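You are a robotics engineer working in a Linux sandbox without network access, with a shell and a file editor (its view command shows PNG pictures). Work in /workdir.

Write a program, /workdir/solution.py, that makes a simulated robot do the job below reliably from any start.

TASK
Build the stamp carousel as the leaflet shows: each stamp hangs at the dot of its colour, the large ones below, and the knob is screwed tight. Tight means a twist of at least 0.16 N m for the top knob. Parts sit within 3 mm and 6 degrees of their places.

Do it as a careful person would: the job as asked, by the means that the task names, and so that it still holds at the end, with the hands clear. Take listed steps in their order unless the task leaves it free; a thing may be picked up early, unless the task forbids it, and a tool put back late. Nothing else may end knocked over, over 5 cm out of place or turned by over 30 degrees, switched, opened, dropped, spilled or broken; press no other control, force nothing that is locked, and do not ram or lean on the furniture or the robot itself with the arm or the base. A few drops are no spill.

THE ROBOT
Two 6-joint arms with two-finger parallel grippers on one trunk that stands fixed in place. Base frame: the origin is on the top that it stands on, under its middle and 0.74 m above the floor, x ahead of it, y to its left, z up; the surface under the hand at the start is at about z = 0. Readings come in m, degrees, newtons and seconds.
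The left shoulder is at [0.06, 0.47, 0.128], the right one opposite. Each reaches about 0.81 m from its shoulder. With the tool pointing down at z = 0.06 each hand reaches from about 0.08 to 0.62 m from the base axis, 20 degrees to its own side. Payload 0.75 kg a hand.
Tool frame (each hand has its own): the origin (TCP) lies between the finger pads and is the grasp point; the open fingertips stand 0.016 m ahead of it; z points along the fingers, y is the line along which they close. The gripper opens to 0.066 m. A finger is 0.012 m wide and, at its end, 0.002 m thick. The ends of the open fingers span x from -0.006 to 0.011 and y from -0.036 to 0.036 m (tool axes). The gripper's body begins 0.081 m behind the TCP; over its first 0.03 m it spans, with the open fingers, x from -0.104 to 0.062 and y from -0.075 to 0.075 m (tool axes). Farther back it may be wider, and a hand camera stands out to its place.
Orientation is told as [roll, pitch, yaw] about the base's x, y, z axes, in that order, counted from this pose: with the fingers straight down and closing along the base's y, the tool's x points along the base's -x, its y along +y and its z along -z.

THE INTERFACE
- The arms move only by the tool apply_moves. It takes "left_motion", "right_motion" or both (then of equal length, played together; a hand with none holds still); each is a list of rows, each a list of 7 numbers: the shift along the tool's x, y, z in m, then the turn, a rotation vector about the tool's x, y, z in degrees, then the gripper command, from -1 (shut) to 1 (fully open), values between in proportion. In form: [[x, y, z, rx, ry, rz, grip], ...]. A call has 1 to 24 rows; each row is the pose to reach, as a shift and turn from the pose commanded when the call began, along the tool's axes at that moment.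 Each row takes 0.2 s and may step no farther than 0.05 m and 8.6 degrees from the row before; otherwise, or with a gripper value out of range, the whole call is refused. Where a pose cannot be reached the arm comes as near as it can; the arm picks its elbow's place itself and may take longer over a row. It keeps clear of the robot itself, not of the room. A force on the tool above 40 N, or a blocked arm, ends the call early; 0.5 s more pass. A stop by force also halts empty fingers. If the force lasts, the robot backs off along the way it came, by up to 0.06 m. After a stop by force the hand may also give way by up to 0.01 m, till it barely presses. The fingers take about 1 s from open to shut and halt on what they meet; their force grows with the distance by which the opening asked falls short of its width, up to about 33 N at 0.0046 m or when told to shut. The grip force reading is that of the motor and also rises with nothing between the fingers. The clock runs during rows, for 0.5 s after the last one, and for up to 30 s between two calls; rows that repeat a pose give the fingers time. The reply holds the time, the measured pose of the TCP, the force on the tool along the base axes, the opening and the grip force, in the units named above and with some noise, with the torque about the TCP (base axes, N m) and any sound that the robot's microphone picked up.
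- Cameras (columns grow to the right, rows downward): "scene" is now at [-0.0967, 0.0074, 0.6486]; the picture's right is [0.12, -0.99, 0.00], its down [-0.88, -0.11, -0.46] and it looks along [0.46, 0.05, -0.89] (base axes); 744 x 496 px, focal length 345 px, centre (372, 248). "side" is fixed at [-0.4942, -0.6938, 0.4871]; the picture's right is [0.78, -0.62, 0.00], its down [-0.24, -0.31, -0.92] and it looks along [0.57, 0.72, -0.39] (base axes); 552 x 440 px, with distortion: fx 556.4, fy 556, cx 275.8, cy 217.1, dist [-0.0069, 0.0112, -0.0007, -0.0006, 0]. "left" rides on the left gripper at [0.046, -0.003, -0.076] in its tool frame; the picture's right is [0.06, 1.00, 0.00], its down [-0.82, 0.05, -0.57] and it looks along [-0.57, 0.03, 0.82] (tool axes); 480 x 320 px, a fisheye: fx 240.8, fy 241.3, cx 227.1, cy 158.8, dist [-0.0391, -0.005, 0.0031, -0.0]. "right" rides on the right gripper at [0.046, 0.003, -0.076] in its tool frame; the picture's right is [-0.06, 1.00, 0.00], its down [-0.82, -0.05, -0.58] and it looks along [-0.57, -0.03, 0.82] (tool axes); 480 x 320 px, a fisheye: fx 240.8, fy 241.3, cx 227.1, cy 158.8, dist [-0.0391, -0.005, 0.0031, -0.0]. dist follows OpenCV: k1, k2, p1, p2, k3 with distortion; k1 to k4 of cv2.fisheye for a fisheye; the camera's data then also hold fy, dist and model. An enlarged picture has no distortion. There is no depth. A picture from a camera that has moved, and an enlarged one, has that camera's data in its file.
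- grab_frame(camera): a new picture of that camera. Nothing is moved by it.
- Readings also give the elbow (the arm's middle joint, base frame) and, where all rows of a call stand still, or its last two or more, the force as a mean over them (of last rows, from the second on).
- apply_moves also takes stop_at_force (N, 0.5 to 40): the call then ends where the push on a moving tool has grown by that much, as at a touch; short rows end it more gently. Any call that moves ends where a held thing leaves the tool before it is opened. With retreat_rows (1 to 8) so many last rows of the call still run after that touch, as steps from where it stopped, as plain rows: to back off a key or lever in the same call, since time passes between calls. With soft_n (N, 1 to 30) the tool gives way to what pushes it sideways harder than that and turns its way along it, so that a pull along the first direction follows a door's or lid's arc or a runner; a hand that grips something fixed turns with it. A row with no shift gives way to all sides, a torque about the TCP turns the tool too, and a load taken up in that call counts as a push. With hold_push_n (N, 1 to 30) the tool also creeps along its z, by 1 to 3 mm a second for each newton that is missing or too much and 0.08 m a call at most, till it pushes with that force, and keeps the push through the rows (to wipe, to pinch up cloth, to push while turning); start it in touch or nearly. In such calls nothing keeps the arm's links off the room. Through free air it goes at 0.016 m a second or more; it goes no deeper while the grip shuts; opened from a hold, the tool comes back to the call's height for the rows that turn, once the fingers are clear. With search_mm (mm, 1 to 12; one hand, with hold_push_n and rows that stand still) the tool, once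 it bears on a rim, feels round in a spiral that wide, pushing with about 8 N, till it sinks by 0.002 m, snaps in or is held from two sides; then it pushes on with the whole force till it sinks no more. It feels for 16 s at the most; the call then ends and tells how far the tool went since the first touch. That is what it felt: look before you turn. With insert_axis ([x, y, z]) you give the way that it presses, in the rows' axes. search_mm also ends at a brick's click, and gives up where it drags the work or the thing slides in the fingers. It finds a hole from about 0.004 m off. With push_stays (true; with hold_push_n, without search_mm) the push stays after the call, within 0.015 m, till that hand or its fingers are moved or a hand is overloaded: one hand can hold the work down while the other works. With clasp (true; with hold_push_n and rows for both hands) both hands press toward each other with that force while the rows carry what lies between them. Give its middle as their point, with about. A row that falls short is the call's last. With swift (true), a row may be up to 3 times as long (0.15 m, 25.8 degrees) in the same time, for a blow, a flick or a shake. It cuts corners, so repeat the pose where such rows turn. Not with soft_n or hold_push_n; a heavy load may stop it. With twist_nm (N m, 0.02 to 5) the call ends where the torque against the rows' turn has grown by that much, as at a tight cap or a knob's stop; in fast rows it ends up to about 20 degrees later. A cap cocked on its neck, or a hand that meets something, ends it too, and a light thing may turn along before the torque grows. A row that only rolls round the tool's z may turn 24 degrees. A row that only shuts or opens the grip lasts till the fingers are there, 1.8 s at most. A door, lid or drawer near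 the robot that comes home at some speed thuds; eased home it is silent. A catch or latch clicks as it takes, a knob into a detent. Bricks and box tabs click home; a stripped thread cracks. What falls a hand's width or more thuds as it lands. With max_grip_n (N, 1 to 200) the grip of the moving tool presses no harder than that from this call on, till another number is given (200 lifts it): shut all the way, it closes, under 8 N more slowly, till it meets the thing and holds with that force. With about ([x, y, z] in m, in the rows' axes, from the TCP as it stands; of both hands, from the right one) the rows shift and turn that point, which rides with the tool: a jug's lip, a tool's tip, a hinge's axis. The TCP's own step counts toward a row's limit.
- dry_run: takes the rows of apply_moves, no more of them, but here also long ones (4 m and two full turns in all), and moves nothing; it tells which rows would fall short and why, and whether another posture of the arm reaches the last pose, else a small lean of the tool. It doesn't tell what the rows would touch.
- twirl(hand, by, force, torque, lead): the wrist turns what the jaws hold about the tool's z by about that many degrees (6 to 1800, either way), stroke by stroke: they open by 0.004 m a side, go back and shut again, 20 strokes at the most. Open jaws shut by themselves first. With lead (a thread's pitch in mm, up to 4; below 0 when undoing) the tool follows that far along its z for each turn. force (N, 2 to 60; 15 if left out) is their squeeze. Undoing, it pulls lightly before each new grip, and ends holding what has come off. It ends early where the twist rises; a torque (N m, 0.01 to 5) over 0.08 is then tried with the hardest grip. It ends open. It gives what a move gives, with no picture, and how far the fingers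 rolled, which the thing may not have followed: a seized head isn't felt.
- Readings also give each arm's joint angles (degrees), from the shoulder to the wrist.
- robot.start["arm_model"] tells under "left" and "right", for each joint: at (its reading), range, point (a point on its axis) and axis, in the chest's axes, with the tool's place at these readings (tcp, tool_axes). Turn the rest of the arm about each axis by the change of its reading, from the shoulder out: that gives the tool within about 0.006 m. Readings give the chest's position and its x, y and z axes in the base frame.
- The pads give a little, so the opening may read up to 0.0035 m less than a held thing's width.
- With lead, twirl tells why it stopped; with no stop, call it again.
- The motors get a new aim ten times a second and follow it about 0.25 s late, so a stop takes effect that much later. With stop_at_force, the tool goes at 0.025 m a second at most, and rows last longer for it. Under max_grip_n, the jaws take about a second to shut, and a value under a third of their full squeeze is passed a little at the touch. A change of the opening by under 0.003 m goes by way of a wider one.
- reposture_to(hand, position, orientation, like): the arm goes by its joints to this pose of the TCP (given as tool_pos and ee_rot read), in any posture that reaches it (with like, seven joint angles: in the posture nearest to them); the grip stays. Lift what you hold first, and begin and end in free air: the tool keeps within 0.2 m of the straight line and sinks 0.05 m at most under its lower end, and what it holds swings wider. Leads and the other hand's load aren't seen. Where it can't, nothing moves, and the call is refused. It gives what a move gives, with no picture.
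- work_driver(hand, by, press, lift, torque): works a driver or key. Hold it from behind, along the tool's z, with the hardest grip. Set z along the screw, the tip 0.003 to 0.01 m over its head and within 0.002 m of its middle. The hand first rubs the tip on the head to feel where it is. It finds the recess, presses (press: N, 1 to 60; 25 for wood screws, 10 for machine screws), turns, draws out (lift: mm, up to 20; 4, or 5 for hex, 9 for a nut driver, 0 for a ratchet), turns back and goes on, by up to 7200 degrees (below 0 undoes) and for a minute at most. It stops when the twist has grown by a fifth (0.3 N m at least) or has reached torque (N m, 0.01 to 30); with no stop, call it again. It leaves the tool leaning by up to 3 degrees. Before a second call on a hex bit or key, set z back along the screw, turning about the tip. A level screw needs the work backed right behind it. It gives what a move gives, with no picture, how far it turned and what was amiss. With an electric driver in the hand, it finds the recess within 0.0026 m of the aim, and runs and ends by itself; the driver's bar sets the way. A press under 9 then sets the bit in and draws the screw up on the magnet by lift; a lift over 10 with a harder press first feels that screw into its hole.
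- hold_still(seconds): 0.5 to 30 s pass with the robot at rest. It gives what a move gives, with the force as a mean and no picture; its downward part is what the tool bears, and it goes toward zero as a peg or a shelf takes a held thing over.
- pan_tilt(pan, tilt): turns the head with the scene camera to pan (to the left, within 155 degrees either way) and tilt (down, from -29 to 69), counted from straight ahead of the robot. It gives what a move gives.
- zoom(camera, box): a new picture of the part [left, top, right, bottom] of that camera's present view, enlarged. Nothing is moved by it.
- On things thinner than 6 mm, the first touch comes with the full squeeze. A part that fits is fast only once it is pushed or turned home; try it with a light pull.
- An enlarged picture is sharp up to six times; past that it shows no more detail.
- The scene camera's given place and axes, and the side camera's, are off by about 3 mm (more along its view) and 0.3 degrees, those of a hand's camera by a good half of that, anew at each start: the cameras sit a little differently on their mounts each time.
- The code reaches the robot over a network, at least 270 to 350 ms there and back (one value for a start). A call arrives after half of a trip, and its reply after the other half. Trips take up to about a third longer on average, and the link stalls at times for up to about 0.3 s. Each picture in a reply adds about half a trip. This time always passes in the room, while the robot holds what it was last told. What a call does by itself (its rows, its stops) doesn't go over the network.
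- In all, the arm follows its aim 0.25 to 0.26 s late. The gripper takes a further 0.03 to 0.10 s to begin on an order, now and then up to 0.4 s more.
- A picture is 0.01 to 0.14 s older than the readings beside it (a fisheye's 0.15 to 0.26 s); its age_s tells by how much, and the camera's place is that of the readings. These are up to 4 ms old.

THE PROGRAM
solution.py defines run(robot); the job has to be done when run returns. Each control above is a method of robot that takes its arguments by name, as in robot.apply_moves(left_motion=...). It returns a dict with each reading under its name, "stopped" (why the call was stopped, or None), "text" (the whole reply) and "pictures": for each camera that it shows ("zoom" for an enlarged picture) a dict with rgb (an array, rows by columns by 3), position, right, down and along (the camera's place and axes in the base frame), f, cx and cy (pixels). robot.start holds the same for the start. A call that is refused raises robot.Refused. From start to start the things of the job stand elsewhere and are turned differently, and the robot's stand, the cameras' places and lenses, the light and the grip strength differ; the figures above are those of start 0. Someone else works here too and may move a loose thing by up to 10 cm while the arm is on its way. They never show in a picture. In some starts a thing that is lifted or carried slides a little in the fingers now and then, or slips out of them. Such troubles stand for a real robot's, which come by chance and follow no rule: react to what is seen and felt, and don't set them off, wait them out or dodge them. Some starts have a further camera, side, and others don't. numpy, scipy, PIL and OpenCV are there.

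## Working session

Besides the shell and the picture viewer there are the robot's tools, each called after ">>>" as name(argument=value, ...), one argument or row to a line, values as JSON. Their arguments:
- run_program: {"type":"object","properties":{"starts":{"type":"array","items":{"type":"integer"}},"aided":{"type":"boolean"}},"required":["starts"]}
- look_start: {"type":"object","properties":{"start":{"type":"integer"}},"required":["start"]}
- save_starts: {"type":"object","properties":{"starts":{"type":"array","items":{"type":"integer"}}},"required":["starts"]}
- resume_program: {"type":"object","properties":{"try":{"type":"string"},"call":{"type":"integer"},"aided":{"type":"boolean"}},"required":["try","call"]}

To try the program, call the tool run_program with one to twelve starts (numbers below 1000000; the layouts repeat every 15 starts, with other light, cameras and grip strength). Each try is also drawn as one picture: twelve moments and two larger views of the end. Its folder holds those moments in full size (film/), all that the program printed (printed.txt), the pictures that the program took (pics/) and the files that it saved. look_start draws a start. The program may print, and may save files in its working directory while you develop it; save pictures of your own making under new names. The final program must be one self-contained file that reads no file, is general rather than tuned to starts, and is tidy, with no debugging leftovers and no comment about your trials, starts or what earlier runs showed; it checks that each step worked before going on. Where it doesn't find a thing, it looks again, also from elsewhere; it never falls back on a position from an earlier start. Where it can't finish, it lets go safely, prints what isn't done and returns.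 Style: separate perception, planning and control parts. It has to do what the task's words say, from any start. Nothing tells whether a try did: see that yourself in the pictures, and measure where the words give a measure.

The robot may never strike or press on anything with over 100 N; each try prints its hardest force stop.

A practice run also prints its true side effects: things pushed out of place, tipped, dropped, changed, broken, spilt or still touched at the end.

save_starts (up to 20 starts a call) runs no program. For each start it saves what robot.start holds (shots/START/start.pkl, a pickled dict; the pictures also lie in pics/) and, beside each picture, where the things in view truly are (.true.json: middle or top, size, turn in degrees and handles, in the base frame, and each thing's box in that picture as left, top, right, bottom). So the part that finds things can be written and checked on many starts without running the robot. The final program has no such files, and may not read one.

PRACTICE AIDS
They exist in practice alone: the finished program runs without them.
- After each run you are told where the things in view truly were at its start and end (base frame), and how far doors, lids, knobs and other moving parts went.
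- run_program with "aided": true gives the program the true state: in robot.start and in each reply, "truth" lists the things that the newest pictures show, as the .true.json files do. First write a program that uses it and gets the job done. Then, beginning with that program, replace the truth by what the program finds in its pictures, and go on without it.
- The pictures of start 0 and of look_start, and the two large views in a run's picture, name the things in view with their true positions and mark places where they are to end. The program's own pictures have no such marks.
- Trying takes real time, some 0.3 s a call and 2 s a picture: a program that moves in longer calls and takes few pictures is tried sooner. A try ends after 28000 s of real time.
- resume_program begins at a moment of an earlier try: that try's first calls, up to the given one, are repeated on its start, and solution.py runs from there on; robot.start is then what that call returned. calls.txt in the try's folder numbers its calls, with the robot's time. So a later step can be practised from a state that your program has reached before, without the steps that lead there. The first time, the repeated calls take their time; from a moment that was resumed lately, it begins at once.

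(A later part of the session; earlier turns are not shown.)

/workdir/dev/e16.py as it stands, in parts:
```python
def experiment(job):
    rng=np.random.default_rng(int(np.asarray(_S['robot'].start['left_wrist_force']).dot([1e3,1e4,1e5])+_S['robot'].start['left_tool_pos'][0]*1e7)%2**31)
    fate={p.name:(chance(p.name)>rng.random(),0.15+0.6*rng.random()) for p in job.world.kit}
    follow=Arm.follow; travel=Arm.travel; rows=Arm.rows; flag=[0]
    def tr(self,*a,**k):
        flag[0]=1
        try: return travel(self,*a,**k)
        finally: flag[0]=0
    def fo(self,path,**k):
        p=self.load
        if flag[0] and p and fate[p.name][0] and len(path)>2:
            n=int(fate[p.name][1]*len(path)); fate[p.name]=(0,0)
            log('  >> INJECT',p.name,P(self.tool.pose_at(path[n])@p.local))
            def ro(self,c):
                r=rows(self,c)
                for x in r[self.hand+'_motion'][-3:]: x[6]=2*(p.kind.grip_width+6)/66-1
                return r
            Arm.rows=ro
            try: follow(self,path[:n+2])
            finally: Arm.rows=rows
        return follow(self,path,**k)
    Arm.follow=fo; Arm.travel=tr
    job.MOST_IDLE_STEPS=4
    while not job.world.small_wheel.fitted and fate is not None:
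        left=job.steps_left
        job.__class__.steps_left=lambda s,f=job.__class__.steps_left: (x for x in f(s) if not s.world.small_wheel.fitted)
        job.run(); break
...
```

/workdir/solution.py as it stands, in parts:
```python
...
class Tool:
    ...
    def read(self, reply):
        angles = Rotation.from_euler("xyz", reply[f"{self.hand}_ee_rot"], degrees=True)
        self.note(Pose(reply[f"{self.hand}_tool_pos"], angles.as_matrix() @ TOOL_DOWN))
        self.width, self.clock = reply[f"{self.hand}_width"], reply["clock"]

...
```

View /workdir/pics/a.png

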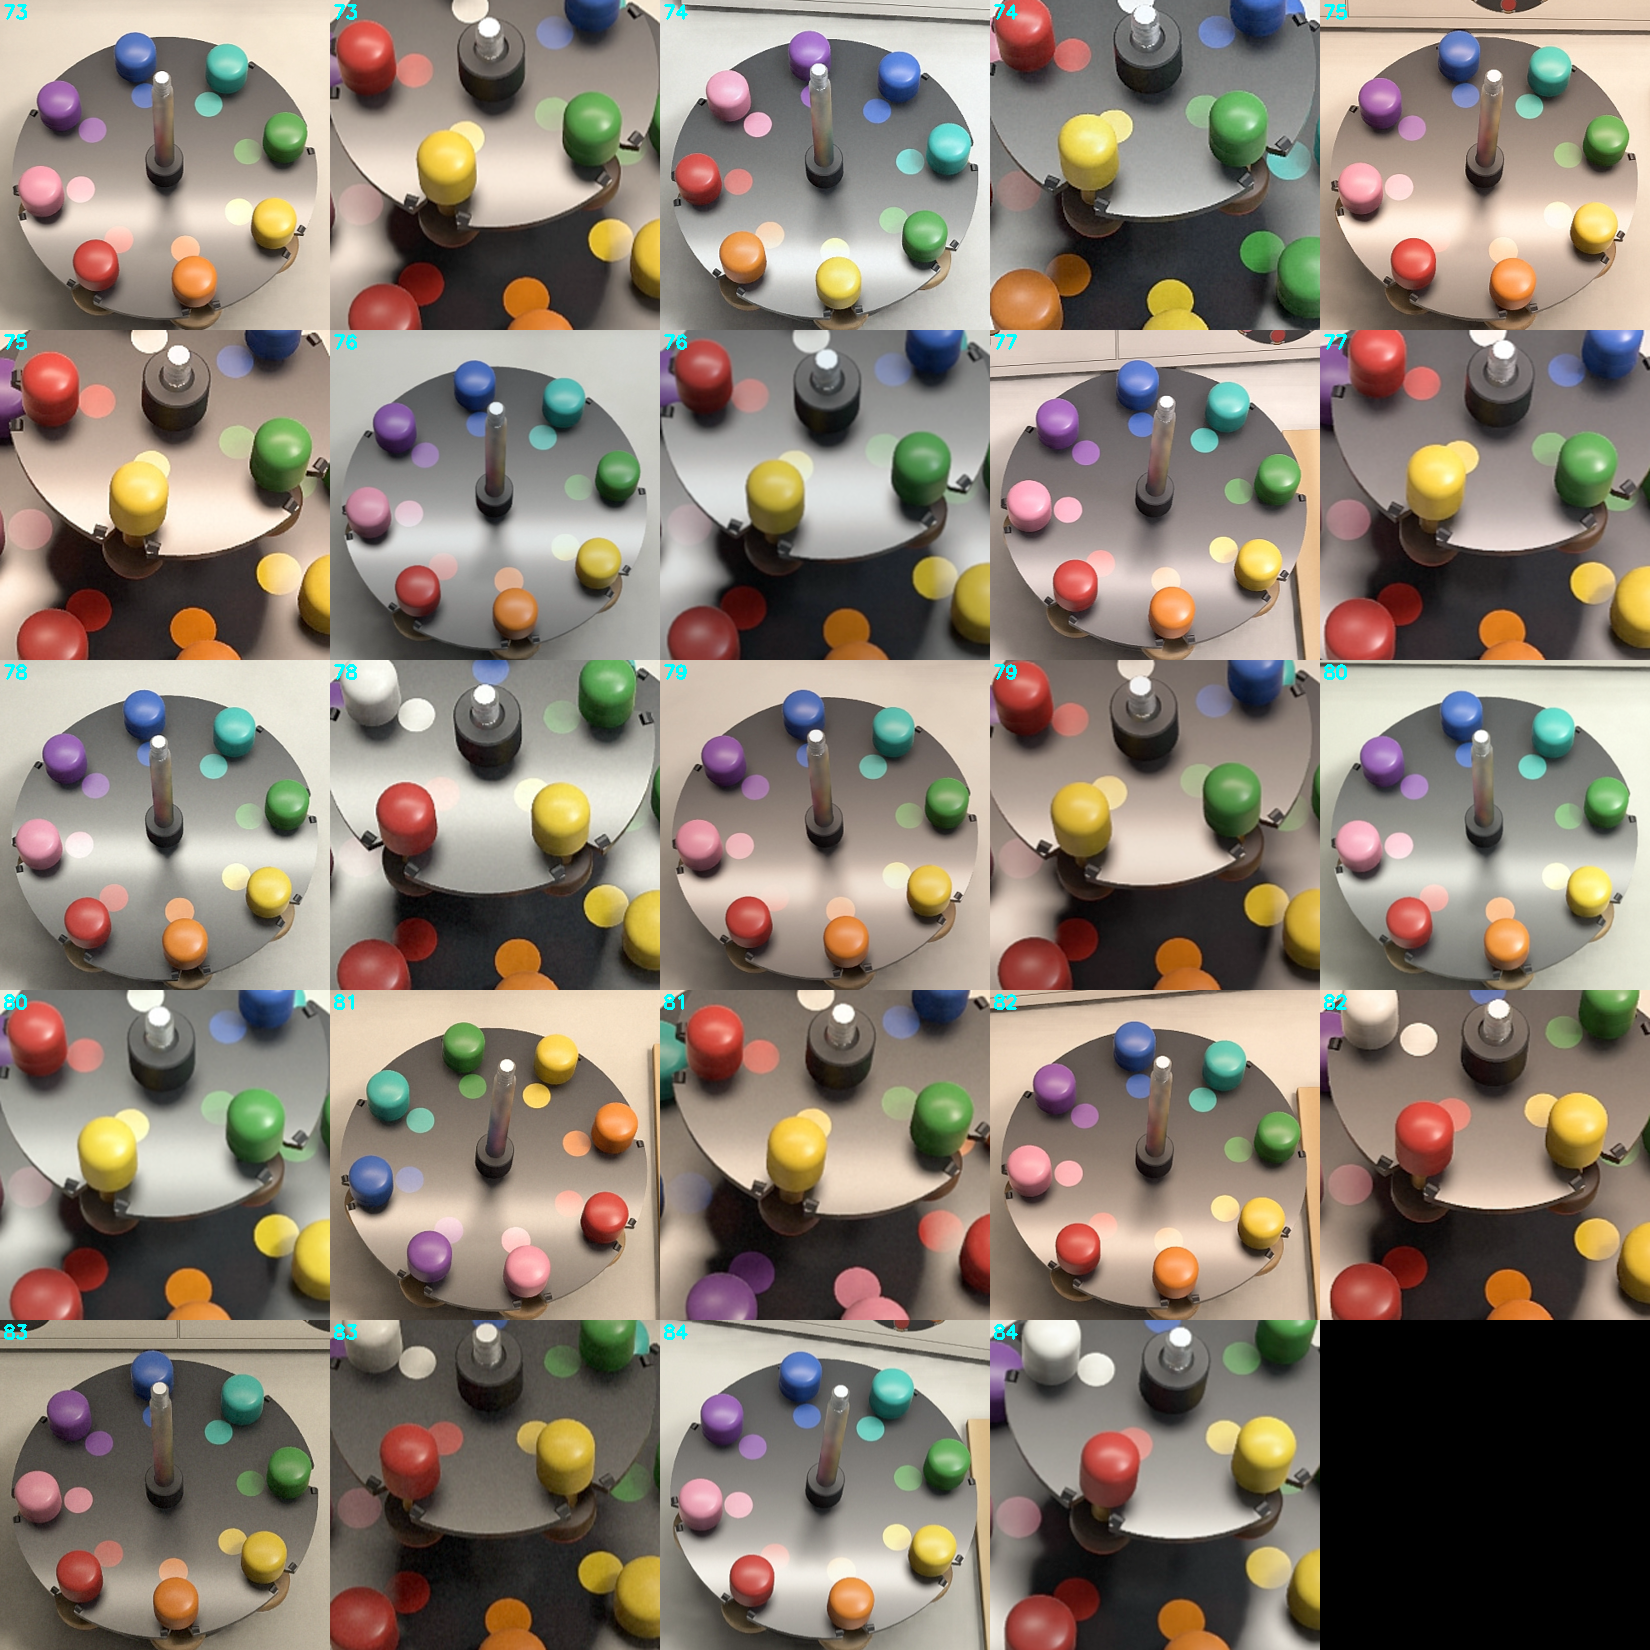

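```bash
cd /workdir; for r in runs/042_*; do echo "$(basename $r) $(grep 'seen knob' $r/log.txt | tail -1 | sed -E 's/.*\[.* ([0-9.]+) ?\] (tilt [0-9.]+).*/z \1 \2/') twists $(grep -E 'roll 3 ' $r/log.txt | tail -6 | awk '{print $6}' | tr '\n' ' ') drag $(grep -E 'roll -1' $r/log.txt | tail -3 | awk '{print $6}' | tr '\n' ' ')"; done; sed -i 's/0.15+0.6\*rng.random()/0.35+0.55*rng.random()/' dev/e16.py; ./mk dev/e16.py
```

```text
042_start73 z 169.2 tilt 0.6 twists 0.14 0.25 0.31 0.35 0.41 0.42  drag -0.10 -0.08 -0.13 
042_start74 z 169.2 tilt 0.9 twists 0.12 0.11 0.13 0.39 0.42 0.39  drag -0.06 -0.05 -0.07 
042_start75 z 169.5 tilt 0.3 twists 0.32 0.33 0.38 0.38 0.43 0.44  drag -0.08 -0.11 -0.11 
042_start76 z 170.1 tilt 0.5 twists 0.25 0.32 0.36 0.35 0.41 0.42  drag -0.07 -0.10 -0.09 
042_start77 z 169.6 tilt 0.6 twists 0.28 0.29 0.26 0.39 0.36 0.44  drag -0.10 -0.06 -0.10 
042_start78 z 169.4 tilt 1.0 twists 0.13 0.28 0.36 0.34 0.43 0.42  drag -0.12 -0.11 -0.08 
042_start79 z 169.1 tilt 0.7 twists 0.26 0.34 0.36 0.35 0.39 0.45  drag -0.12 -0.08 -0.10 
042_start80 z 169.5 tilt 0.9 twists 0.27 0.27 0.32 0.35 0.36 0.43  drag -0.11 -0.06 -0.07 
042_start81 z 170.3 tilt 0.6 twists 0.32 0.32 0.36 0.36 0.41 0.41  drag -0.09 -0.10 -0.09 
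042_start82 z 169.6 tilt 0.5 twists 0.24 0.30 0.32 0.32 0.43 0.42  drag -0.10 -0.13 -0.07 
042_start83 z 170. tilt 0.6 twists 0.29 0.31 0.33 0.36 0.40 0.41  drag -0.06 -0.08 -0.10 
042_start84 z 169.4 tilt 0.5 twists 0.28 0.35 0.36 0.37 0.37 0.40  drag -0.11 -0.09 -0.08 
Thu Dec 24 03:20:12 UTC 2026
```

>>> run_program(
  starts=[14,15,16,17,18,19,20,21,22,23],
  aided=true,
)

```text
start 14: the program ran to its end; ended at 1061 s after 198 calls; force stops 0; side effects: sc large on the floor; picture: runs/043_start14/film.png
truly, at the start (base frame, m): carousel foot middle [0.165, 0.016, 0.09], turned -88.0 degrees; short sleeve middle [0.186, 0.156, 0.032], turned -97.0 degrees; large wheel middle [0.145, 0.287, 0.018], turned -72.0 degrees; large stamp middle [0.143, -0.223, 0.035], turned -88.0 degrees; large stamp middle [0.014, -0.286, 0.035], turned -88.0 degrees; large stamp middle [0.081, -0.342, 0.035], turned -88.0 degrees; large stamp middle [0.206, -0.163, 0.035], turned -88.0 degrees; large stamp middle [0.076, -0.167, 0.035], turned -88.0 degrees; large stamp middle [0.209, -0.28, 0.035], turned -88.0 degrees; large stamp middle [0.013, -0.227, 0.035], turned -88.0 degrees; large stamp middle [0.144, -0.282, 0.035], turned -88.0 degrees; long sleeve middle [0.124, 0.161, 0.037], turned -97.0 degrees; small wheel middle [0.017, 0.208, 0.018], turned -72.0 degrees; small stamp middle [0.016, -0.344, 0.035], turned -88.0 degrees; small stamp middle [0.078, -0.225, 0.035], turned -88.0 degrees; small stamp middle [0.011, -0.169, 0.035], turned -88.0 degrees
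truly, at the end (base frame, m): carousel foot middle [0.165, 0.016, 0.09], turned -88.0 degrees; short sleeve middle [0.165, 0.016, 0.046], turned -100.0 degrees; large wheel middle [0.066, -0.187, -0.73], turned 4.0 degrees; large stamp middle [0.143, -0.223, 0.035], turned -88.0 degrees; large stamp middle [0.014, -0.286, 0.035], turned -88.0 degrees; large stamp middle [0.081, -0.342, 0.035], turned -88.0 degrees; large stamp middle [0.206, -0.163, 0.035], turned -88.0 degrees; large stamp middle [0.076, -0.167, 0.035], turned -88.0 degrees; large stamp middle [0.209, -0.28, 0.035], turned -88.0 degrees; large stamp middle [0.049, -0.202, 0.022], turned -50.0 degrees; large stamp middle [0.144, -0.282, 0.035], turned -88.0 degrees; long sleeve middle [0.122, 0.165, 0.037], turned -96.0 degrees; small wheel middle [0.015, 0.211, 0.018], turned -71.0 degrees; small stamp middle [0.016, -0.344, 0.035], turned -88.0 degrees; small stamp middle [0.078, -0.225, 0.035], turned -88.0 degrees; small stamp middle [0.04, -0.148, 0.017], turned -53.0 degrees
Setback: the large wheel slipped out of the left hand
Setback: the large wheel is not where it was
Not done: putting on the large wheel; hanging the red large stamp, orange large stamp, yellow large stamp, green large stamp, teal large stamp, blue large stamp, purple large stamp, pink large stamp; checking the large wheel; putting on the long sleeve; putting on the small wheel; hanging the white small stamp, red small stamp, yellow small stamp, green small stamp, blue small stamp; checking the small wheel; putting on the knob; tightening the knob.

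start 15: the program ran to its end; ended at 659 s after 379 calls; force stops 0; side effects: none; picture: runs/043_start15/film.png
truly, at the start (base frame, m): carousel foot middle [0.144, -0.024, 0.09], turned -67.0 degrees; short sleeve middle [0.199, 0.157, 0.032], turned -89.0 degrees; large wheel middle [0.141, 0.283, 0.018], turned -64.0 degrees; large stamp middle [0.138, -0.228, 0.035], turned -88.0 degrees; large stamp middle [0.01, -0.291, 0.035], turned -88.0 degrees; large stamp middle [0.077, -0.347, 0.035], turned -88.0 degrees; large stamp middle [0.201, -0.168, 0.035], turned -88.0 degrees; large stamp middle [0.071, -0.172, 0.035], turned -88.0 degrees; large stamp middle [0.205, -0.285, 0.035], turned -88.0 degrees; large stamp middle [0.008, -0.232, 0.035], turned -88.0 degrees; large stamp middle [0.14, -0.287, 0.035], turned -88.0 degrees; long sleeve middle [0.137, 0.154, 0.037], turned -89.0 degrees; small wheel middle [0.024, 0.187, 0.018], turned -64.0 degrees; small stamp middle [0.012, -0.349, 0.035], turned -88.0 degrees; small stamp middle [0.073, -0.23, 0.035], turned -88.0 degrees; small stamp middle [0.006, -0.174, 0.035], turned -88.0 degrees
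truly, at the end (base frame, m): carousel foot middle [0.144, -0.024, 0.09], turned -67.0 degrees; short sleeve middle [0.144, -0.024, 0.046], turned -97.0 degrees; large wheel middle [0.144, -0.024, 0.08], turned -168.0 degrees; large stamp middle [0.13, 0.041, 0.069], turned 95.0 degrees; large stamp middle [0.087, 0.014, 0.069], turned 90.0 degrees; large stamp middle [0.079, -0.037, 0.069], turned 56.0 degrees; large stamp middle [0.108, -0.079, 0.069], turned -70.0 degrees; large stamp middle [0.158, -0.088, 0.069], turned -101.0 degrees; large stamp middle [0.2, -0.059, 0.069], turned -19.0 degrees; large stamp middle [0.209, -0.01, 0.069], turned -25.0 degrees; large stamp middle [0.18, 0.033, 0.069], turned 57.0 degrees; long sleeve middle [0.144, -0.024, 0.119], turned -101.0 degrees; small wheel middle [0.144, -0.023, 0.158], turned 23.0 degrees; small stamp middle [0.012, -0.349, 0.035], turned -88.0 degrees; small stamp middle [0.073, -0.23, 0.035], turned -88.0 degrees; small stamp middle [0.006, -0.174, 0.035], turned -88.0 degrees
Setback: the large wheel slipped out of the left hand
Setback: the small wheel slipped out of the left hand
The carousel is built, its knob tight.

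start 16: the program ran to its end; ended at 894 s after 433 calls; force stops 0; side effects: none; picture: runs/043_start16/film.png
truly, at the start (base frame, m): carousel foot middle [0.138, -0.006, 0.09], turned -77.0 degrees; short sleeve middle [0.201, 0.15, 0.032], turned -83.0 degrees; large wheel middle [0.131, 0.268, 0.018], turned -58.0 degrees; large stamp middle [0.137, -0.222, 0.035], turned -91.0 degrees; large stamp middle [0.006, -0.279, 0.035], turned -91.0 degrees; large stamp middle [0.071, -0.338, 0.035], turned -91.0 degrees; large stamp middle [0.202, -0.164, 0.035], turned -91.0 degrees; large stamp middle [0.072, -0.163, 0.035], turned -91.0 degrees; large stamp middle [0.201, -0.281, 0.035], turned -91.0 degrees; large stamp middle [0.007, -0.221, 0.035], turned -91.0 degrees; large stamp middle [0.136, -0.281, 0.035], turned -91.0 degrees; long sleeve middle [0.14, 0.141, 0.037], turned -83.0 degrees; small wheel middle [0.025, 0.161, 0.018], turned -58.0 degrees; small stamp middle [0.006, -0.338, 0.035], turned -91.0 degrees; small stamp middle [0.072, -0.221, 0.035], turned -91.0 degrees; small stamp middle [0.007, -0.162, 0.035], turned -91.0 degrees
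truly, at the end (base frame, m): carousel foot middle [0.139, -0.006, 0.09], turned -77.0 degrees; short sleeve middle [0.139, -0.006, 0.046], turned -98.0 degrees; large wheel middle [0.139, -0.007, 0.08], turned -172.0 degrees; large stamp middle [0.13, 0.059, 0.069], turned 90.0 degrees; large stamp middle [0.086, 0.034, 0.069], turned 103.0 degrees; large stamp middle [0.072, -0.016, 0.069], turned 45.0 degrees; large stamp middle [0.099, -0.061, 0.069], turned -62.0 degrees; large stamp middle [0.148, -0.074, 0.069], turned -102.0 degrees; large stamp middle [0.192, -0.047, 0.069], turned -25.0 degrees; large stamp middle [0.205, 0.003, 0.069], turned -27.0 degrees; large stamp middle [0.179, 0.047, 0.069], turned 52.0 degrees; long sleeve middle [0.139, -0.007, 0.119], turned -88.0 degrees; small wheel middle [0.139, -0.006, 0.158], turned -45.0 degrees; small stamp middle [0.006, -0.338, 0.035], turned -91.0 degrees; small stamp middle [0.072, -0.221, 0.035], turned -91.0 degrees; small stamp middle [0.007, -0.162, 0.035], turned -91.0 degrees
Setback: the large wheel slipped out of the left hand
Setback: the large wheel does not go over the post
Setback: the small wheel slipped out of the left hand
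The carousel is built, its knob tight.

start 17: the program ran to its end; ended at 574 s after 360 calls; force stops 0; side effects: none; picture: runs/043_start17/film.png
truly, at the start (base frame, m): carousel foot middle [0.16, -0.04, 0.09], turned -93.0 degrees; short sleeve middle [0.188, 0.142, 0.032], turned -94.0 degrees; large wheel middle [0.141, 0.272, 0.018], turned -69.0 degrees; large stamp middle [0.143, -0.217, 0.035], turned -88.0 degrees; large stamp middle [0.015, -0.279, 0.035], turned -88.0 degrees; large stamp middle [0.081, -0.335, 0.035], turned -88.0 degrees; large stamp middle [0.206, -0.156, 0.035], turned -88.0 degrees; large stamp middle [0.076, -0.16, 0.035], turned -88.0 degrees; large stamp middle [0.21, -0.273, 0.035], turned -88.0 degrees; large stamp middle [0.013, -0.22, 0.035], turned -88.0 degrees; large stamp middle [0.145, -0.275, 0.035], turned -88.0 degrees; long sleeve middle [0.126, 0.145, 0.037], turned -94.0 degrees; small wheel middle [0.017, 0.187, 0.018], turned -69.0 degrees; small stamp middle [0.016, -0.337, 0.035], turned -88.0 degrees; small stamp middle [0.078, -0.219, 0.035], turned -88.0 degrees; small stamp middle [0.011, -0.162, 0.035], turned -88.0 degrees
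truly, at the end (base frame, m): carousel foot middle [0.16, -0.04, 0.09], turned -93.0 degrees; short sleeve middle [0.16, -0.04, 0.046], turned -95.0 degrees; large wheel middle [0.16, -0.04, 0.08], turned -169.0 degrees; large stamp middle [0.147, 0.026, 0.069], turned 95.0 degrees; large stamp middle [0.105, -0.003, 0.069], turned 111.0 degrees; large stamp middle [0.094, -0.052, 0.069], turned 57.0 degrees; large stamp middle [0.124, -0.095, 0.069], turned -73.0 degrees; large stamp middle [0.173, -0.104, 0.069], turned -102.0 degrees; large stamp middle [0.216, -0.076, 0.069], turned -22.0 degrees; large stamp middle [0.225, -0.026, 0.069], turned -26.0 degrees; large stamp middle [0.196, 0.016, 0.069], turned 54.0 degrees; long sleeve middle [0.159, -0.04, 0.119], turned -102.0 degrees; small wheel middle [0.16, -0.04, 0.158], turned -46.0 degrees; small stamp middle [0.016, -0.337, 0.035], turned -88.0 degrees; small stamp middle [0.078, -0.218, 0.035], turned -88.0 degrees; small stamp middle [0.011, -0.162, 0.035], turned -88.0 degrees
Setback: the large wheel slipped out of the left hand
Setback: the small wheel slipped out of the left hand
The carousel is built, its knob tight.

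start 18: the program ran to its end; ended at 449 s after 259 calls; force stops 0; side effects: sc large pink is still touched; picture: runs/043_start18/film.png
truly, at the start (base frame, m): carousel foot middle [0.131, 0.017, 0.09], turned -82.0 degrees; short sleeve middle [0.211, 0.17, 0.032], turned -81.0 degrees; large wheel middle [0.137, 0.286, 0.018], turned -56.0 degrees; large stamp middle [0.137, -0.195, 0.035], turned -84.0 degrees; large stamp middle [0.014, -0.266, 0.035], turned -84.0 degrees; large stamp middle [0.084, -0.317, 0.035], turned -84.0 degrees; large stamp middle [0.196, -0.13, 0.035], turned -84.0 degrees; large stamp middle [0.067, -0.143, 0.035], turned -84.0 degrees; large stamp middle [0.208, -0.246, 0.035], turned -84.0 degrees; large stamp middle [0.008, -0.207, 0.035], turned -84.0 degrees; large stamp middle [0.143, -0.253, 0.035], turned -84.0 degrees; long sleeve middle [0.15, 0.159, 0.037], turned -81.0 degrees; small wheel middle [0.035, 0.176, 0.018], turned -56.0 degrees; small stamp middle [0.019, -0.324, 0.035], turned -84.0 degrees; small stamp middle [0.073, -0.201, 0.035], turned -84.0 degrees; small stamp middle [0.002, -0.149, 0.035], turned -84.0 degrees
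truly, at the end (base frame, m): carousel foot middle [0.12, 0.04, 0.09], turned -106.0 degrees; short sleeve middle [0.12, 0.04, 0.046], turned -122.0 degrees; large wheel middle [0.12, 0.04, 0.08], turned -29.0 degrees; large stamp middle [0.147, -0.257, 0.035], turned -77.0 degrees; large stamp middle [0.138, -0.023, 0.066], turned -93.0 degrees; large stamp middle [0.178, 0.009, 0.067], turned -41.0 degrees; large stamp middle [0.196, -0.13, 0.035], turned -84.0 degrees; large stamp middle [0.067, -0.143, 0.035], turned -84.0 degrees; large stamp middle [0.208, -0.247, 0.035], turned -84.0 degrees; large stamp middle [0.002, -0.197, 0.022], turned -19.0 degrees; large stamp middle [0.056, 0.023, 0.071], turned -123.0 degrees; long sleeve middle [0.15, 0.16, 0.037], turned -81.0 degrees; small wheel middle [0.034, 0.177, 0.018], turned -56.0 degrees; small stamp middle [0.019, -0.324, 0.035], turned -84.0 degrees; small stamp middle [0.073, -0.201, 0.035], turned -84.0 degrees; small stamp middle [0.002, -0.149, 0.035], turned -84.0 degrees
Setback: the large wheel slipped out of the left hand
Setback: the purple large stamp slipped out of the right hand
Setback: the large wheel does not stand as expected
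Setback: the large wheel does not stand as expected
Not done: hanging the red large stamp, green large stamp, teal large stamp, blue large stamp, purple large stamp; checking the large wheel; putting on the long sleeve; putting on the small wheel; hanging the white small stamp, red small stamp, yellow small stamp, green small stamp, blue small stamp; checking the small wheel; putting on the knob; tightening the knob; the pink large stamp does not show in its place.

start 19: the program ran to its end; ended at 593 s after 366 calls; force stops 0; side effects: sc knob is still touched; picture: runs/043_start19/film.png
truly, at the start (base frame, m): carousel foot middle [0.149, 0.024, 0.09], turned -95.0 degrees; short sleeve middle [0.211, 0.172, 0.032], turned -88.0 degrees; large wheel middle [0.151, 0.296, 0.018], turned -63.0 degrees; large stamp middle [0.13, -0.217, 0.035], turned -93.0 degrees; large stamp middle [-0.003, -0.268, 0.035], turned -93.0 degrees; large stamp middle [0.059, -0.33, 0.035], turned -93.0 degrees; large stamp middle [0.198, -0.162, 0.035], turned -93.0 degrees; large stamp middle [0.068, -0.155, 0.035], turned -93.0 degrees; large stamp middle [0.192, -0.278, 0.035], turned -93.0 degrees; large stamp middle [0.0, -0.21, 0.035], turned -93.0 degrees; large stamp middle [0.127, -0.275, 0.035], turned -93.0 degrees; long sleeve middle [0.149, 0.168, 0.037], turned -88.0 degrees; small wheel middle [0.036, 0.198, 0.018], turned -63.0 degrees; small stamp middle [-0.006, -0.326, 0.035], turned -93.0 degrees; small stamp middle [0.065, -0.213, 0.035], turned -93.0 degrees; small stamp middle [0.003, -0.151, 0.035], turned -93.0 degrees
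truly, at the end (base frame, m): carousel foot middle [0.149, 0.024, 0.09], turned -95.0 degrees; short sleeve middle [0.149, 0.024, 0.046], turned -98.0 degrees; large wheel middle [0.149, 0.024, 0.08], turned -173.0 degrees; large stamp middle [0.141, 0.09, 0.069], turned 85.0 degrees; large stamp middle [0.097, 0.065, 0.069], turned 130.0 degrees; large stamp middle [0.083, 0.016, 0.069], turned 158.0 degrees; large stamp middle [0.108, -0.028, 0.069], turned -78.0 degrees; large stamp middle [0.158, -0.041, 0.069], turned -108.0 degrees; large stamp middle [0.202, -0.017, 0.069], turned -29.0 degrees; large stamp middle [0.215, 0.033, 0.069], turned -33.0 degrees; large stamp middle [0.19, 0.077, 0.069], turned 43.0 degrees; long sleeve middle [0.149, 0.024, 0.119], turned -93.0 degrees; small wheel middle [0.149, 0.024, 0.158], turned 71.0 degrees; small stamp middle [-0.006, -0.326, 0.035], turned -93.0 degrees; small stamp middle [0.065, -0.213, 0.035], turned -93.0 degrees; small stamp middle [0.003, -0.151, 0.035], turned -93.0 degrees
Setback: the large wheel slipped out of the left hand
Setback: the small wheel slipped out of the left hand
The carousel is built, its knob tight.

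start 20: the program ran to its end; ended at 665 s after 371 calls; force stops 0; side effects: none; picture: runs/043_start20/film.png
truly, at the start (base frame, m): carousel foot middle [0.138, 0.009, 0.09], turned -109.0 degrees; short sleeve middle [0.202, 0.169, 0.032], turned -88.0 degrees; large wheel middle [0.141, 0.292, 0.018], turned -63.0 degrees; large stamp middle [0.154, -0.211, 0.035], turned -91.0 degrees; large stamp middle [0.023, -0.269, 0.035], turned -91.0 degrees; large stamp middle [0.088, -0.328, 0.035], turned -91.0 degrees; large stamp middle [0.22, -0.154, 0.035], turned -91.0 degrees; large stamp middle [0.09, -0.152, 0.035], turned -91.0 degrees; large stamp middle [0.218, -0.271, 0.035], turned -91.0 degrees; large stamp middle [0.024, -0.21, 0.035], turned -91.0 degrees; large stamp middle [0.153, -0.27, 0.035], turned -91.0 degrees; long sleeve middle [0.14, 0.164, 0.037], turned -88.0 degrees; small wheel middle [0.027, 0.193, 0.018], turned -63.0 degrees; small stamp middle [0.023, -0.327, 0.035], turned -91.0 degrees; small stamp middle [0.089, -0.211, 0.035], turned -91.0 degrees; small stamp middle [0.025, -0.152, 0.035], turned -91.0 degrees
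truly, at the end (base frame, m): carousel foot middle [0.138, 0.009, 0.09], turned -109.0 degrees; short sleeve middle [0.139, 0.009, 0.046], turned -96.0 degrees; large wheel middle [0.138, 0.009, 0.08], turned -172.0 degrees; large stamp middle [0.129, 0.075, 0.069], turned 94.0 degrees; large stamp middle [0.086, 0.049, 0.069], turned 106.0 degrees; large stamp middle [0.072, 0.0, 0.069], turned 53.0 degrees; large stamp middle [0.098, -0.044, 0.069], turned -69.0 degrees; large stamp middle [0.147, -0.057, 0.069], turned -99.0 degrees; large stamp middle [0.192, -0.03, 0.069], turned -24.0 degrees; large stamp middle [0.204, 0.018, 0.069], turned -24.0 degrees; large stamp middle [0.178, 0.063, 0.069], turned 55.0 degrees; long sleeve middle [0.138, 0.009, 0.119], turned -102.0 degrees; small wheel middle [0.138, 0.009, 0.158], turned 81.0 degrees; small stamp middle [0.023, -0.327, 0.035], turned -91.0 degrees; small stamp middle [0.089, -0.211, 0.035], turned -91.0 degrees; small stamp middle [0.024, -0.152, 0.035], turned -91.0 degrees
Setback: the large wheel slipped out of the left hand
Setback: the small wheel slipped out of the left hand
The carousel is built, its knob tight.

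start 21: the program ran to its end; ended at 806 s after 382 calls; force stops 0; side effects: none; picture: runs/043_start21/film.png
truly, at the start (base frame, m): carousel foot middle [0.145, -0.037, 0.09], turned -83.0 degrees; short sleeve middle [0.199, 0.141, 0.032], turned -92.0 degrees; large wheel middle [0.147, 0.269, 0.018], turned -67.0 degrees; large stamp middle [0.154, -0.229, 0.035], turned -92.0 degrees; large stamp middle [0.022, -0.283, 0.035], turned -92.0 degrees; large stamp middle [0.085, -0.344, 0.035], turned -92.0 degrees; large stamp middle [0.221, -0.173, 0.035], turned -92.0 degrees; large stamp middle [0.091, -0.168, 0.035], turned -92.0 degrees; large stamp middle [0.217, -0.29, 0.035], turned -92.0 degrees; large stamp middle [0.024, -0.224, 0.035], turned -92.0 degrees; large stamp middle [0.152, -0.287, 0.035], turned -92.0 degrees; long sleeve middle [0.137, 0.141, 0.037], turned -92.0 degrees; small wheel middle [0.026, 0.178, 0.018], turned -67.0 degrees; small stamp middle [0.02, -0.341, 0.035], turned -92.0 degrees; small stamp middle [0.089, -0.227, 0.035], turned -92.0 degrees; small stamp middle [0.026, -0.166, 0.035], turned -92.0 degrees
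truly, at the end (base frame, m): carousel foot middle [0.145, -0.037, 0.09], turned -83.0 degrees; short sleeve middle [0.145, -0.037, 0.046], turned -98.0 degrees; large wheel middle [0.145, -0.038, 0.08], turned -172.0 degrees; large stamp middle [0.136, 0.028, 0.069], turned 94.0 degrees; large stamp middle [0.091, 0.003, 0.069], turned 106.0 degrees; large stamp middle [0.079, -0.047, 0.069], turned 51.0 degrees; large stamp middle [0.105, -0.09, 0.069], turned -70.0 degrees; large stamp middle [0.154, -0.104, 0.069], turned -100.0 degrees; large stamp middle [0.198, -0.077, 0.069], turned -36.0 degrees; large stamp middle [0.21, -0.027, 0.069], turned -40.0 degrees; large stamp middle [0.186, 0.017, 0.069], turned 39.0 degrees; long sleeve middle [0.145, -0.038, 0.119], turned -105.0 degrees; small wheel middle [0.145, -0.037, 0.158], turned -60.0 degrees; small stamp middle [0.02, -0.341, 0.035], turned -92.0 degrees; small stamp middle [0.089, -0.227, 0.035], turned -92.0 degrees; small stamp middle [0.026, -0.166, 0.035], turned -92.0 degrees
Setback: the large wheel slipped out of the left hand
Setback: the small wheel slipped out of the left hand
The carousel is built, its knob tight.

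start 22: the program ran to its end; ended at 1115 s after 405 calls; force stops 0; side effects: none; picture: runs/043_start22/film.png
truly, at the start (base frame, m): carousel foot middle [0.162, -0.022, 0.09], turned -85.0 degrees; short sleeve middle [0.196, 0.152, 0.032], turned -89.0 degrees; large wheel middle [0.137, 0.277, 0.018], turned -64.0 degrees; large stamp middle [0.147, -0.206, 0.035], turned -89.0 degrees; large stamp middle [0.018, -0.266, 0.035], turned -89.0 degrees; large stamp middle [0.084, -0.324, 0.035], turned -89.0 degrees; large stamp middle [0.211, -0.146, 0.035], turned -89.0 degrees; large stamp middle [0.081, -0.148, 0.035], turned -89.0 degrees; large stamp middle [0.213, -0.263, 0.035], turned -89.0 degrees; large stamp middle [0.017, -0.208, 0.035], turned -89.0 degrees; large stamp middle [0.148, -0.264, 0.035], turned -89.0 degrees; long sleeve middle [0.134, 0.149, 0.037], turned -89.0 degrees; small wheel middle [0.022, 0.18, 0.018], turned -64.0 degrees; small stamp middle [0.019, -0.325, 0.035], turned -89.0 degrees; small stamp middle [0.082, -0.207, 0.035], turned -89.0 degrees; small stamp middle [0.016, -0.149, 0.035], turned -89.0 degrees
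truly, at the end (base frame, m): carousel foot middle [0.162, -0.022, 0.09], turned -85.0 degrees; short sleeve middle [0.162, -0.022, 0.046], turned -95.0 degrees; large wheel middle [0.162, -0.022, 0.08], turned -128.0 degrees; large stamp middle [0.11, 0.019, 0.069], turned 136.0 degrees; large stamp middle [0.096, -0.03, 0.069], turned 150.0 degrees; large stamp middle [0.121, -0.074, 0.069], turned -89.0 degrees; large stamp middle [0.17, -0.088, 0.069], turned -82.0 degrees; large stamp middle [0.214, -0.062, 0.069], turned -57.0 degrees; large stamp middle [0.228, -0.013, 0.069], turned 19.0 degrees; large stamp middle [0.203, 0.03, 0.069], turned 19.0 degrees; large stamp middle [0.154, 0.044, 0.069], turned 103.0 degrees; long sleeve middle [0.162, -0.022, 0.119], turned -101.0 degrees; small wheel middle [0.162, -0.022, 0.158], turned -54.0 degrees; small stamp middle [0.019, -0.325, 0.035], turned -89.0 degrees; small stamp middle [0.082, -0.207, 0.035], turned -89.0 degrees; small stamp middle [0.016, -0.149, 0.035], turned -89.0 degrees
Setback: the large wheel slipped out of the left hand
Setback: the small wheel slipped out of the left hand
The carousel is built, its knob tight.

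start 23: the program ran to its end; ended at 1554 s after 458 calls; force stops 0; side effects: none; picture: runs/043_start23/film.png
truly, at the start (base frame, m): carousel foot middle [0.173, 0.015, 0.09], turned -81.0 degrees; short sleeve middle [0.213, 0.153, 0.032], turned -85.0 degrees; large wheel middle [0.146, 0.274, 0.018], turned -60.0 degrees; large stamp middle [0.128, -0.205, 0.035], turned -84.0 degrees; large stamp middle [0.004, -0.275, 0.035], turned -84.0 degrees; large stamp middle [0.074, -0.327, 0.035], turned -84.0 degrees; large stamp middle [0.187, -0.14, 0.035], turned -84.0 degrees; large stamp middle [0.058, -0.153, 0.035], turned -84.0 degrees; large stamp middle [0.198, -0.257, 0.035], turned -84.0 degrees; large stamp middle [-0.002, -0.217, 0.035], turned -84.0 degrees; large stamp middle [0.133, -0.263, 0.035], turned -84.0 degrees; long sleeve middle [0.152, 0.146, 0.037], turned -85.0 degrees; small wheel middle [0.037, 0.17, 0.018], turned -60.0 degrees; small stamp middle [0.01, -0.334, 0.035], turned -84.0 degrees; small stamp middle [0.063, -0.211, 0.035], turned -84.0 degrees; small stamp middle [-0.007, -0.159, 0.035], turned -84.0 degrees
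truly, at the end (base frame, m): carousel foot middle [0.174, 0.015, 0.09], turned -81.0 degrees; short sleeve middle [0.173, 0.015, 0.046], turned -105.0 degrees; large wheel middle [0.174, 0.015, 0.08], turned -36.0 degrees; large stamp middle [0.134, -0.038, 0.069], turned -79.0 degrees; large stamp middle [0.183, -0.05, 0.069], turned -116.0 degrees; large stamp middle [0.228, -0.024, 0.069], turned 107.0 degrees; large stamp middle [0.239, 0.026, 0.069], turned 63.0 degrees; large stamp middle [0.213, 0.069, 0.069], turned 85.0 degrees; large stamp middle [0.163, 0.081, 0.069], turned 163.0 degrees; large stamp middle [0.12, 0.054, 0.069], turned 162.0 degrees; large stamp middle [0.108, 0.006, 0.069], turned -119.0 degrees; long sleeve middle [0.174, 0.015, 0.119], turned -80.0 degrees; small wheel middle [0.076, 0.03, 0.051], turned -107.0 degrees; small stamp middle [0.01, -0.334, 0.035], turned -84.0 degrees; small stamp middle [0.063, -0.211, 0.035], turned -84.0 degrees; small stamp middle [-0.007, -0.159, 0.035], turned -84.0 degrees
Setback: the large wheel slipped out of the left hand
Setback: the small wheel slipped out of the left hand
Setback: the small wheel is not where it was
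Setback: the small wheel is not where it was
Not done: putting on the small wheel; hanging the white small stamp, red small stamp, yellow small stamp, green small stamp, blue small stamp; checking the small wheel; putting on the knob; tightening the knob.
```

```bash
cd /workdir && cp solution.py old/solution_043_inject.py && cat src/*.py > solution.py && python3 dev/lint.py; wc -l src/*.py; python3 -c "import ast;ast.parse(open('solution.py').read())"; ls runs | tail -15; cat dev/br; cat dev/e16.py
```

```text
unused globals set()
attrs not defined ['Refused', 'T', 'add', 'all', 'any', 'append', 'apply_moves', 'as_euler', 'as_matrix', 'as_rotvec', 'astype', 'cholesky', 'discard', 'dry_run', 'from_euler', 'from_matrix', 'fromkeys', 'get', 'grab_frame', 'index', 'items', 'join', 'max', 'mean', 'min', 'norm', 'pan_tilt', 'pop', 'reposture_to', 'reshape', 'round', 'solve', 'sort', 'stop', 'sum', 'svd', 'tolist', 'values', 'zoom']
defs unused []
long []
   138 src/10_geometry.py
    51 src/20_chain.py
   212 src/30_shapes.py
   168 src/35_parts.py
   230 src/40_views.py
   164 src/45_belief.py
   419 src/50_survey.py
   345 src/60_planning.py
   175 src/70_arm.py
   241 src/75_handling.py
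   316 src/80_steps.py
   117 src/90_job.py
  2576 total
042_start80
042_start81
042_start82
042_start83
042_start84
043_start14
043_start15
043_start16
043_start17
043_start18
043_start19
043_start20
043_start21
043_start22
043_start23
#!/bin/bash
grep -v -E "  fit |route|stock|seen (foot|large wheel scene)|look_closer|grasp w|== |travel .*180\.\] " /workdir/runs/$1/log.txt | sed -n "${2:-1},${3:-60}p" | cut -c1-170


def experiment(job):
    rng=np.random.default_rng(int(np.asarray(_S['robot'].start['left_wrist_force']).dot([1e3,1e4,1e5])+_S['robot'].start['left_tool_pos'][0]*1e7)%2**31)
    fate={p.name:(chance(p.name)>rng.random(),0.35+0.55*rng.random()) for p in job.world.kit}
    follow=Arm.follow; travel=Arm.travel; rows=Arm.rows; flag=[0]
    def tr(self,*a,**k):
        flag[0]=1
        try: return travel(self,*a,**k)
        finally: flag[0]=0
    def fo(self,path,**k):
        p=self.load
        if flag[0] and p and fate[p.name][0] and len(path)>2:
            n=int(fate[p.name][1]*len(path)); fate[p.name]=(0,0)
            log('  >> INJECT',p.name,P(self.tool.pose_at(path[n])@p.local))
            def ro(self,c):
                r=rows(self,c)
                for x in r[self.hand+'_motion'][-3:]: x[6]=2*(p.kind.grip_width+6)/66-1
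                return r
            Arm.rows=ro
            try: follow(self,path[:n+2])
            finally: Arm.rows=rows
        return follow(self,path,**k)
    Arm.follow=fo; Arm.travel=tr
    job.MOST_IDLE_STEPS=4
    while not job.world.small_wheel.fitted and fate is not None:
        left=job.steps_left
        job.__class__.steps_left=lambda s,f=job.__class__.steps_left: (x for x in f(s) if not s.world.small_wheel.fitted)
        job.run(); break
chance=lambda n: 'wheel' in n
```

```bash
cd /workdir && bash dev/br 043_start18 1 400 | wc -l; bash dev/br 043_start18 1 400 | grep -n -i -E "INJECT|slip|purple|expected|Setback|not " | head -40; cat runs/043_start18/printed.txt | tail -20
```

```text
231
14:[4 1s]   found purple large stamp fit 36 0.83 [  13.1 -209.8    8. ] tilt 0.0 yaw -0.0 err [ 5.1 -2.8 -0.5] true tilt 0
61:[67 102s]   >> INJECT large wheel [147.1 128.3 196.2] tilt 0.5 yaw 34.1
63:[69 108s] SETBACK the large wheel slipped out of the left hand
173:[188 312s]   -- take right purple large stamp 
175:[191 318s]     seen purple large stamp right [   6.9 -206.1    7.9] tilt 0.0 yaw -0.0 err [-1.1  0.9 -0.6] true tilt 0
179:[195 324s]     held purple large stamp right [-2.  -0.1 -0.1] [-9.8 -0. ] err [-1.2  2.3  0.2] true tilt 0
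181:[197 328s]   LOSE purple large stamp [  77.4 -107.7   86.3] tilt 1.9 yaw -23.0 no truth
182:[198 330s] SETBACK the purple large stamp slipped out of the right hand
183:[206 335s]   found purple large stamp fit 563 0.80 [  12.7 -173.9   19.9] tilt 98.0 yaw 67.7 err [ 0.7 -1.2 -5.8] true tilt 97
195:[219 379s] SETBACK the large wheel does not stand as expected
204:[228 399s] SETBACK the large wheel does not stand as expected
Setback: the large wheel slipped out of the left hand
Setback: the purple large stamp slipped out of the right hand
Setback: the large wheel does not stand as expected
Setback: the large wheel does not stand as expected
Not done: hanging the red large stamp, green large stamp, teal large stamp, blue large stamp, purple large stamp; checking the large wheel; putting on the long sleeve; putting on the small wheel; hanging the white small stamp, red small stamp, yellow small stamp, green small stamp, blue small stamp; checking the small wheel; putting on the knob; tightening the knob; the pink large stamp does not show in its place.
```

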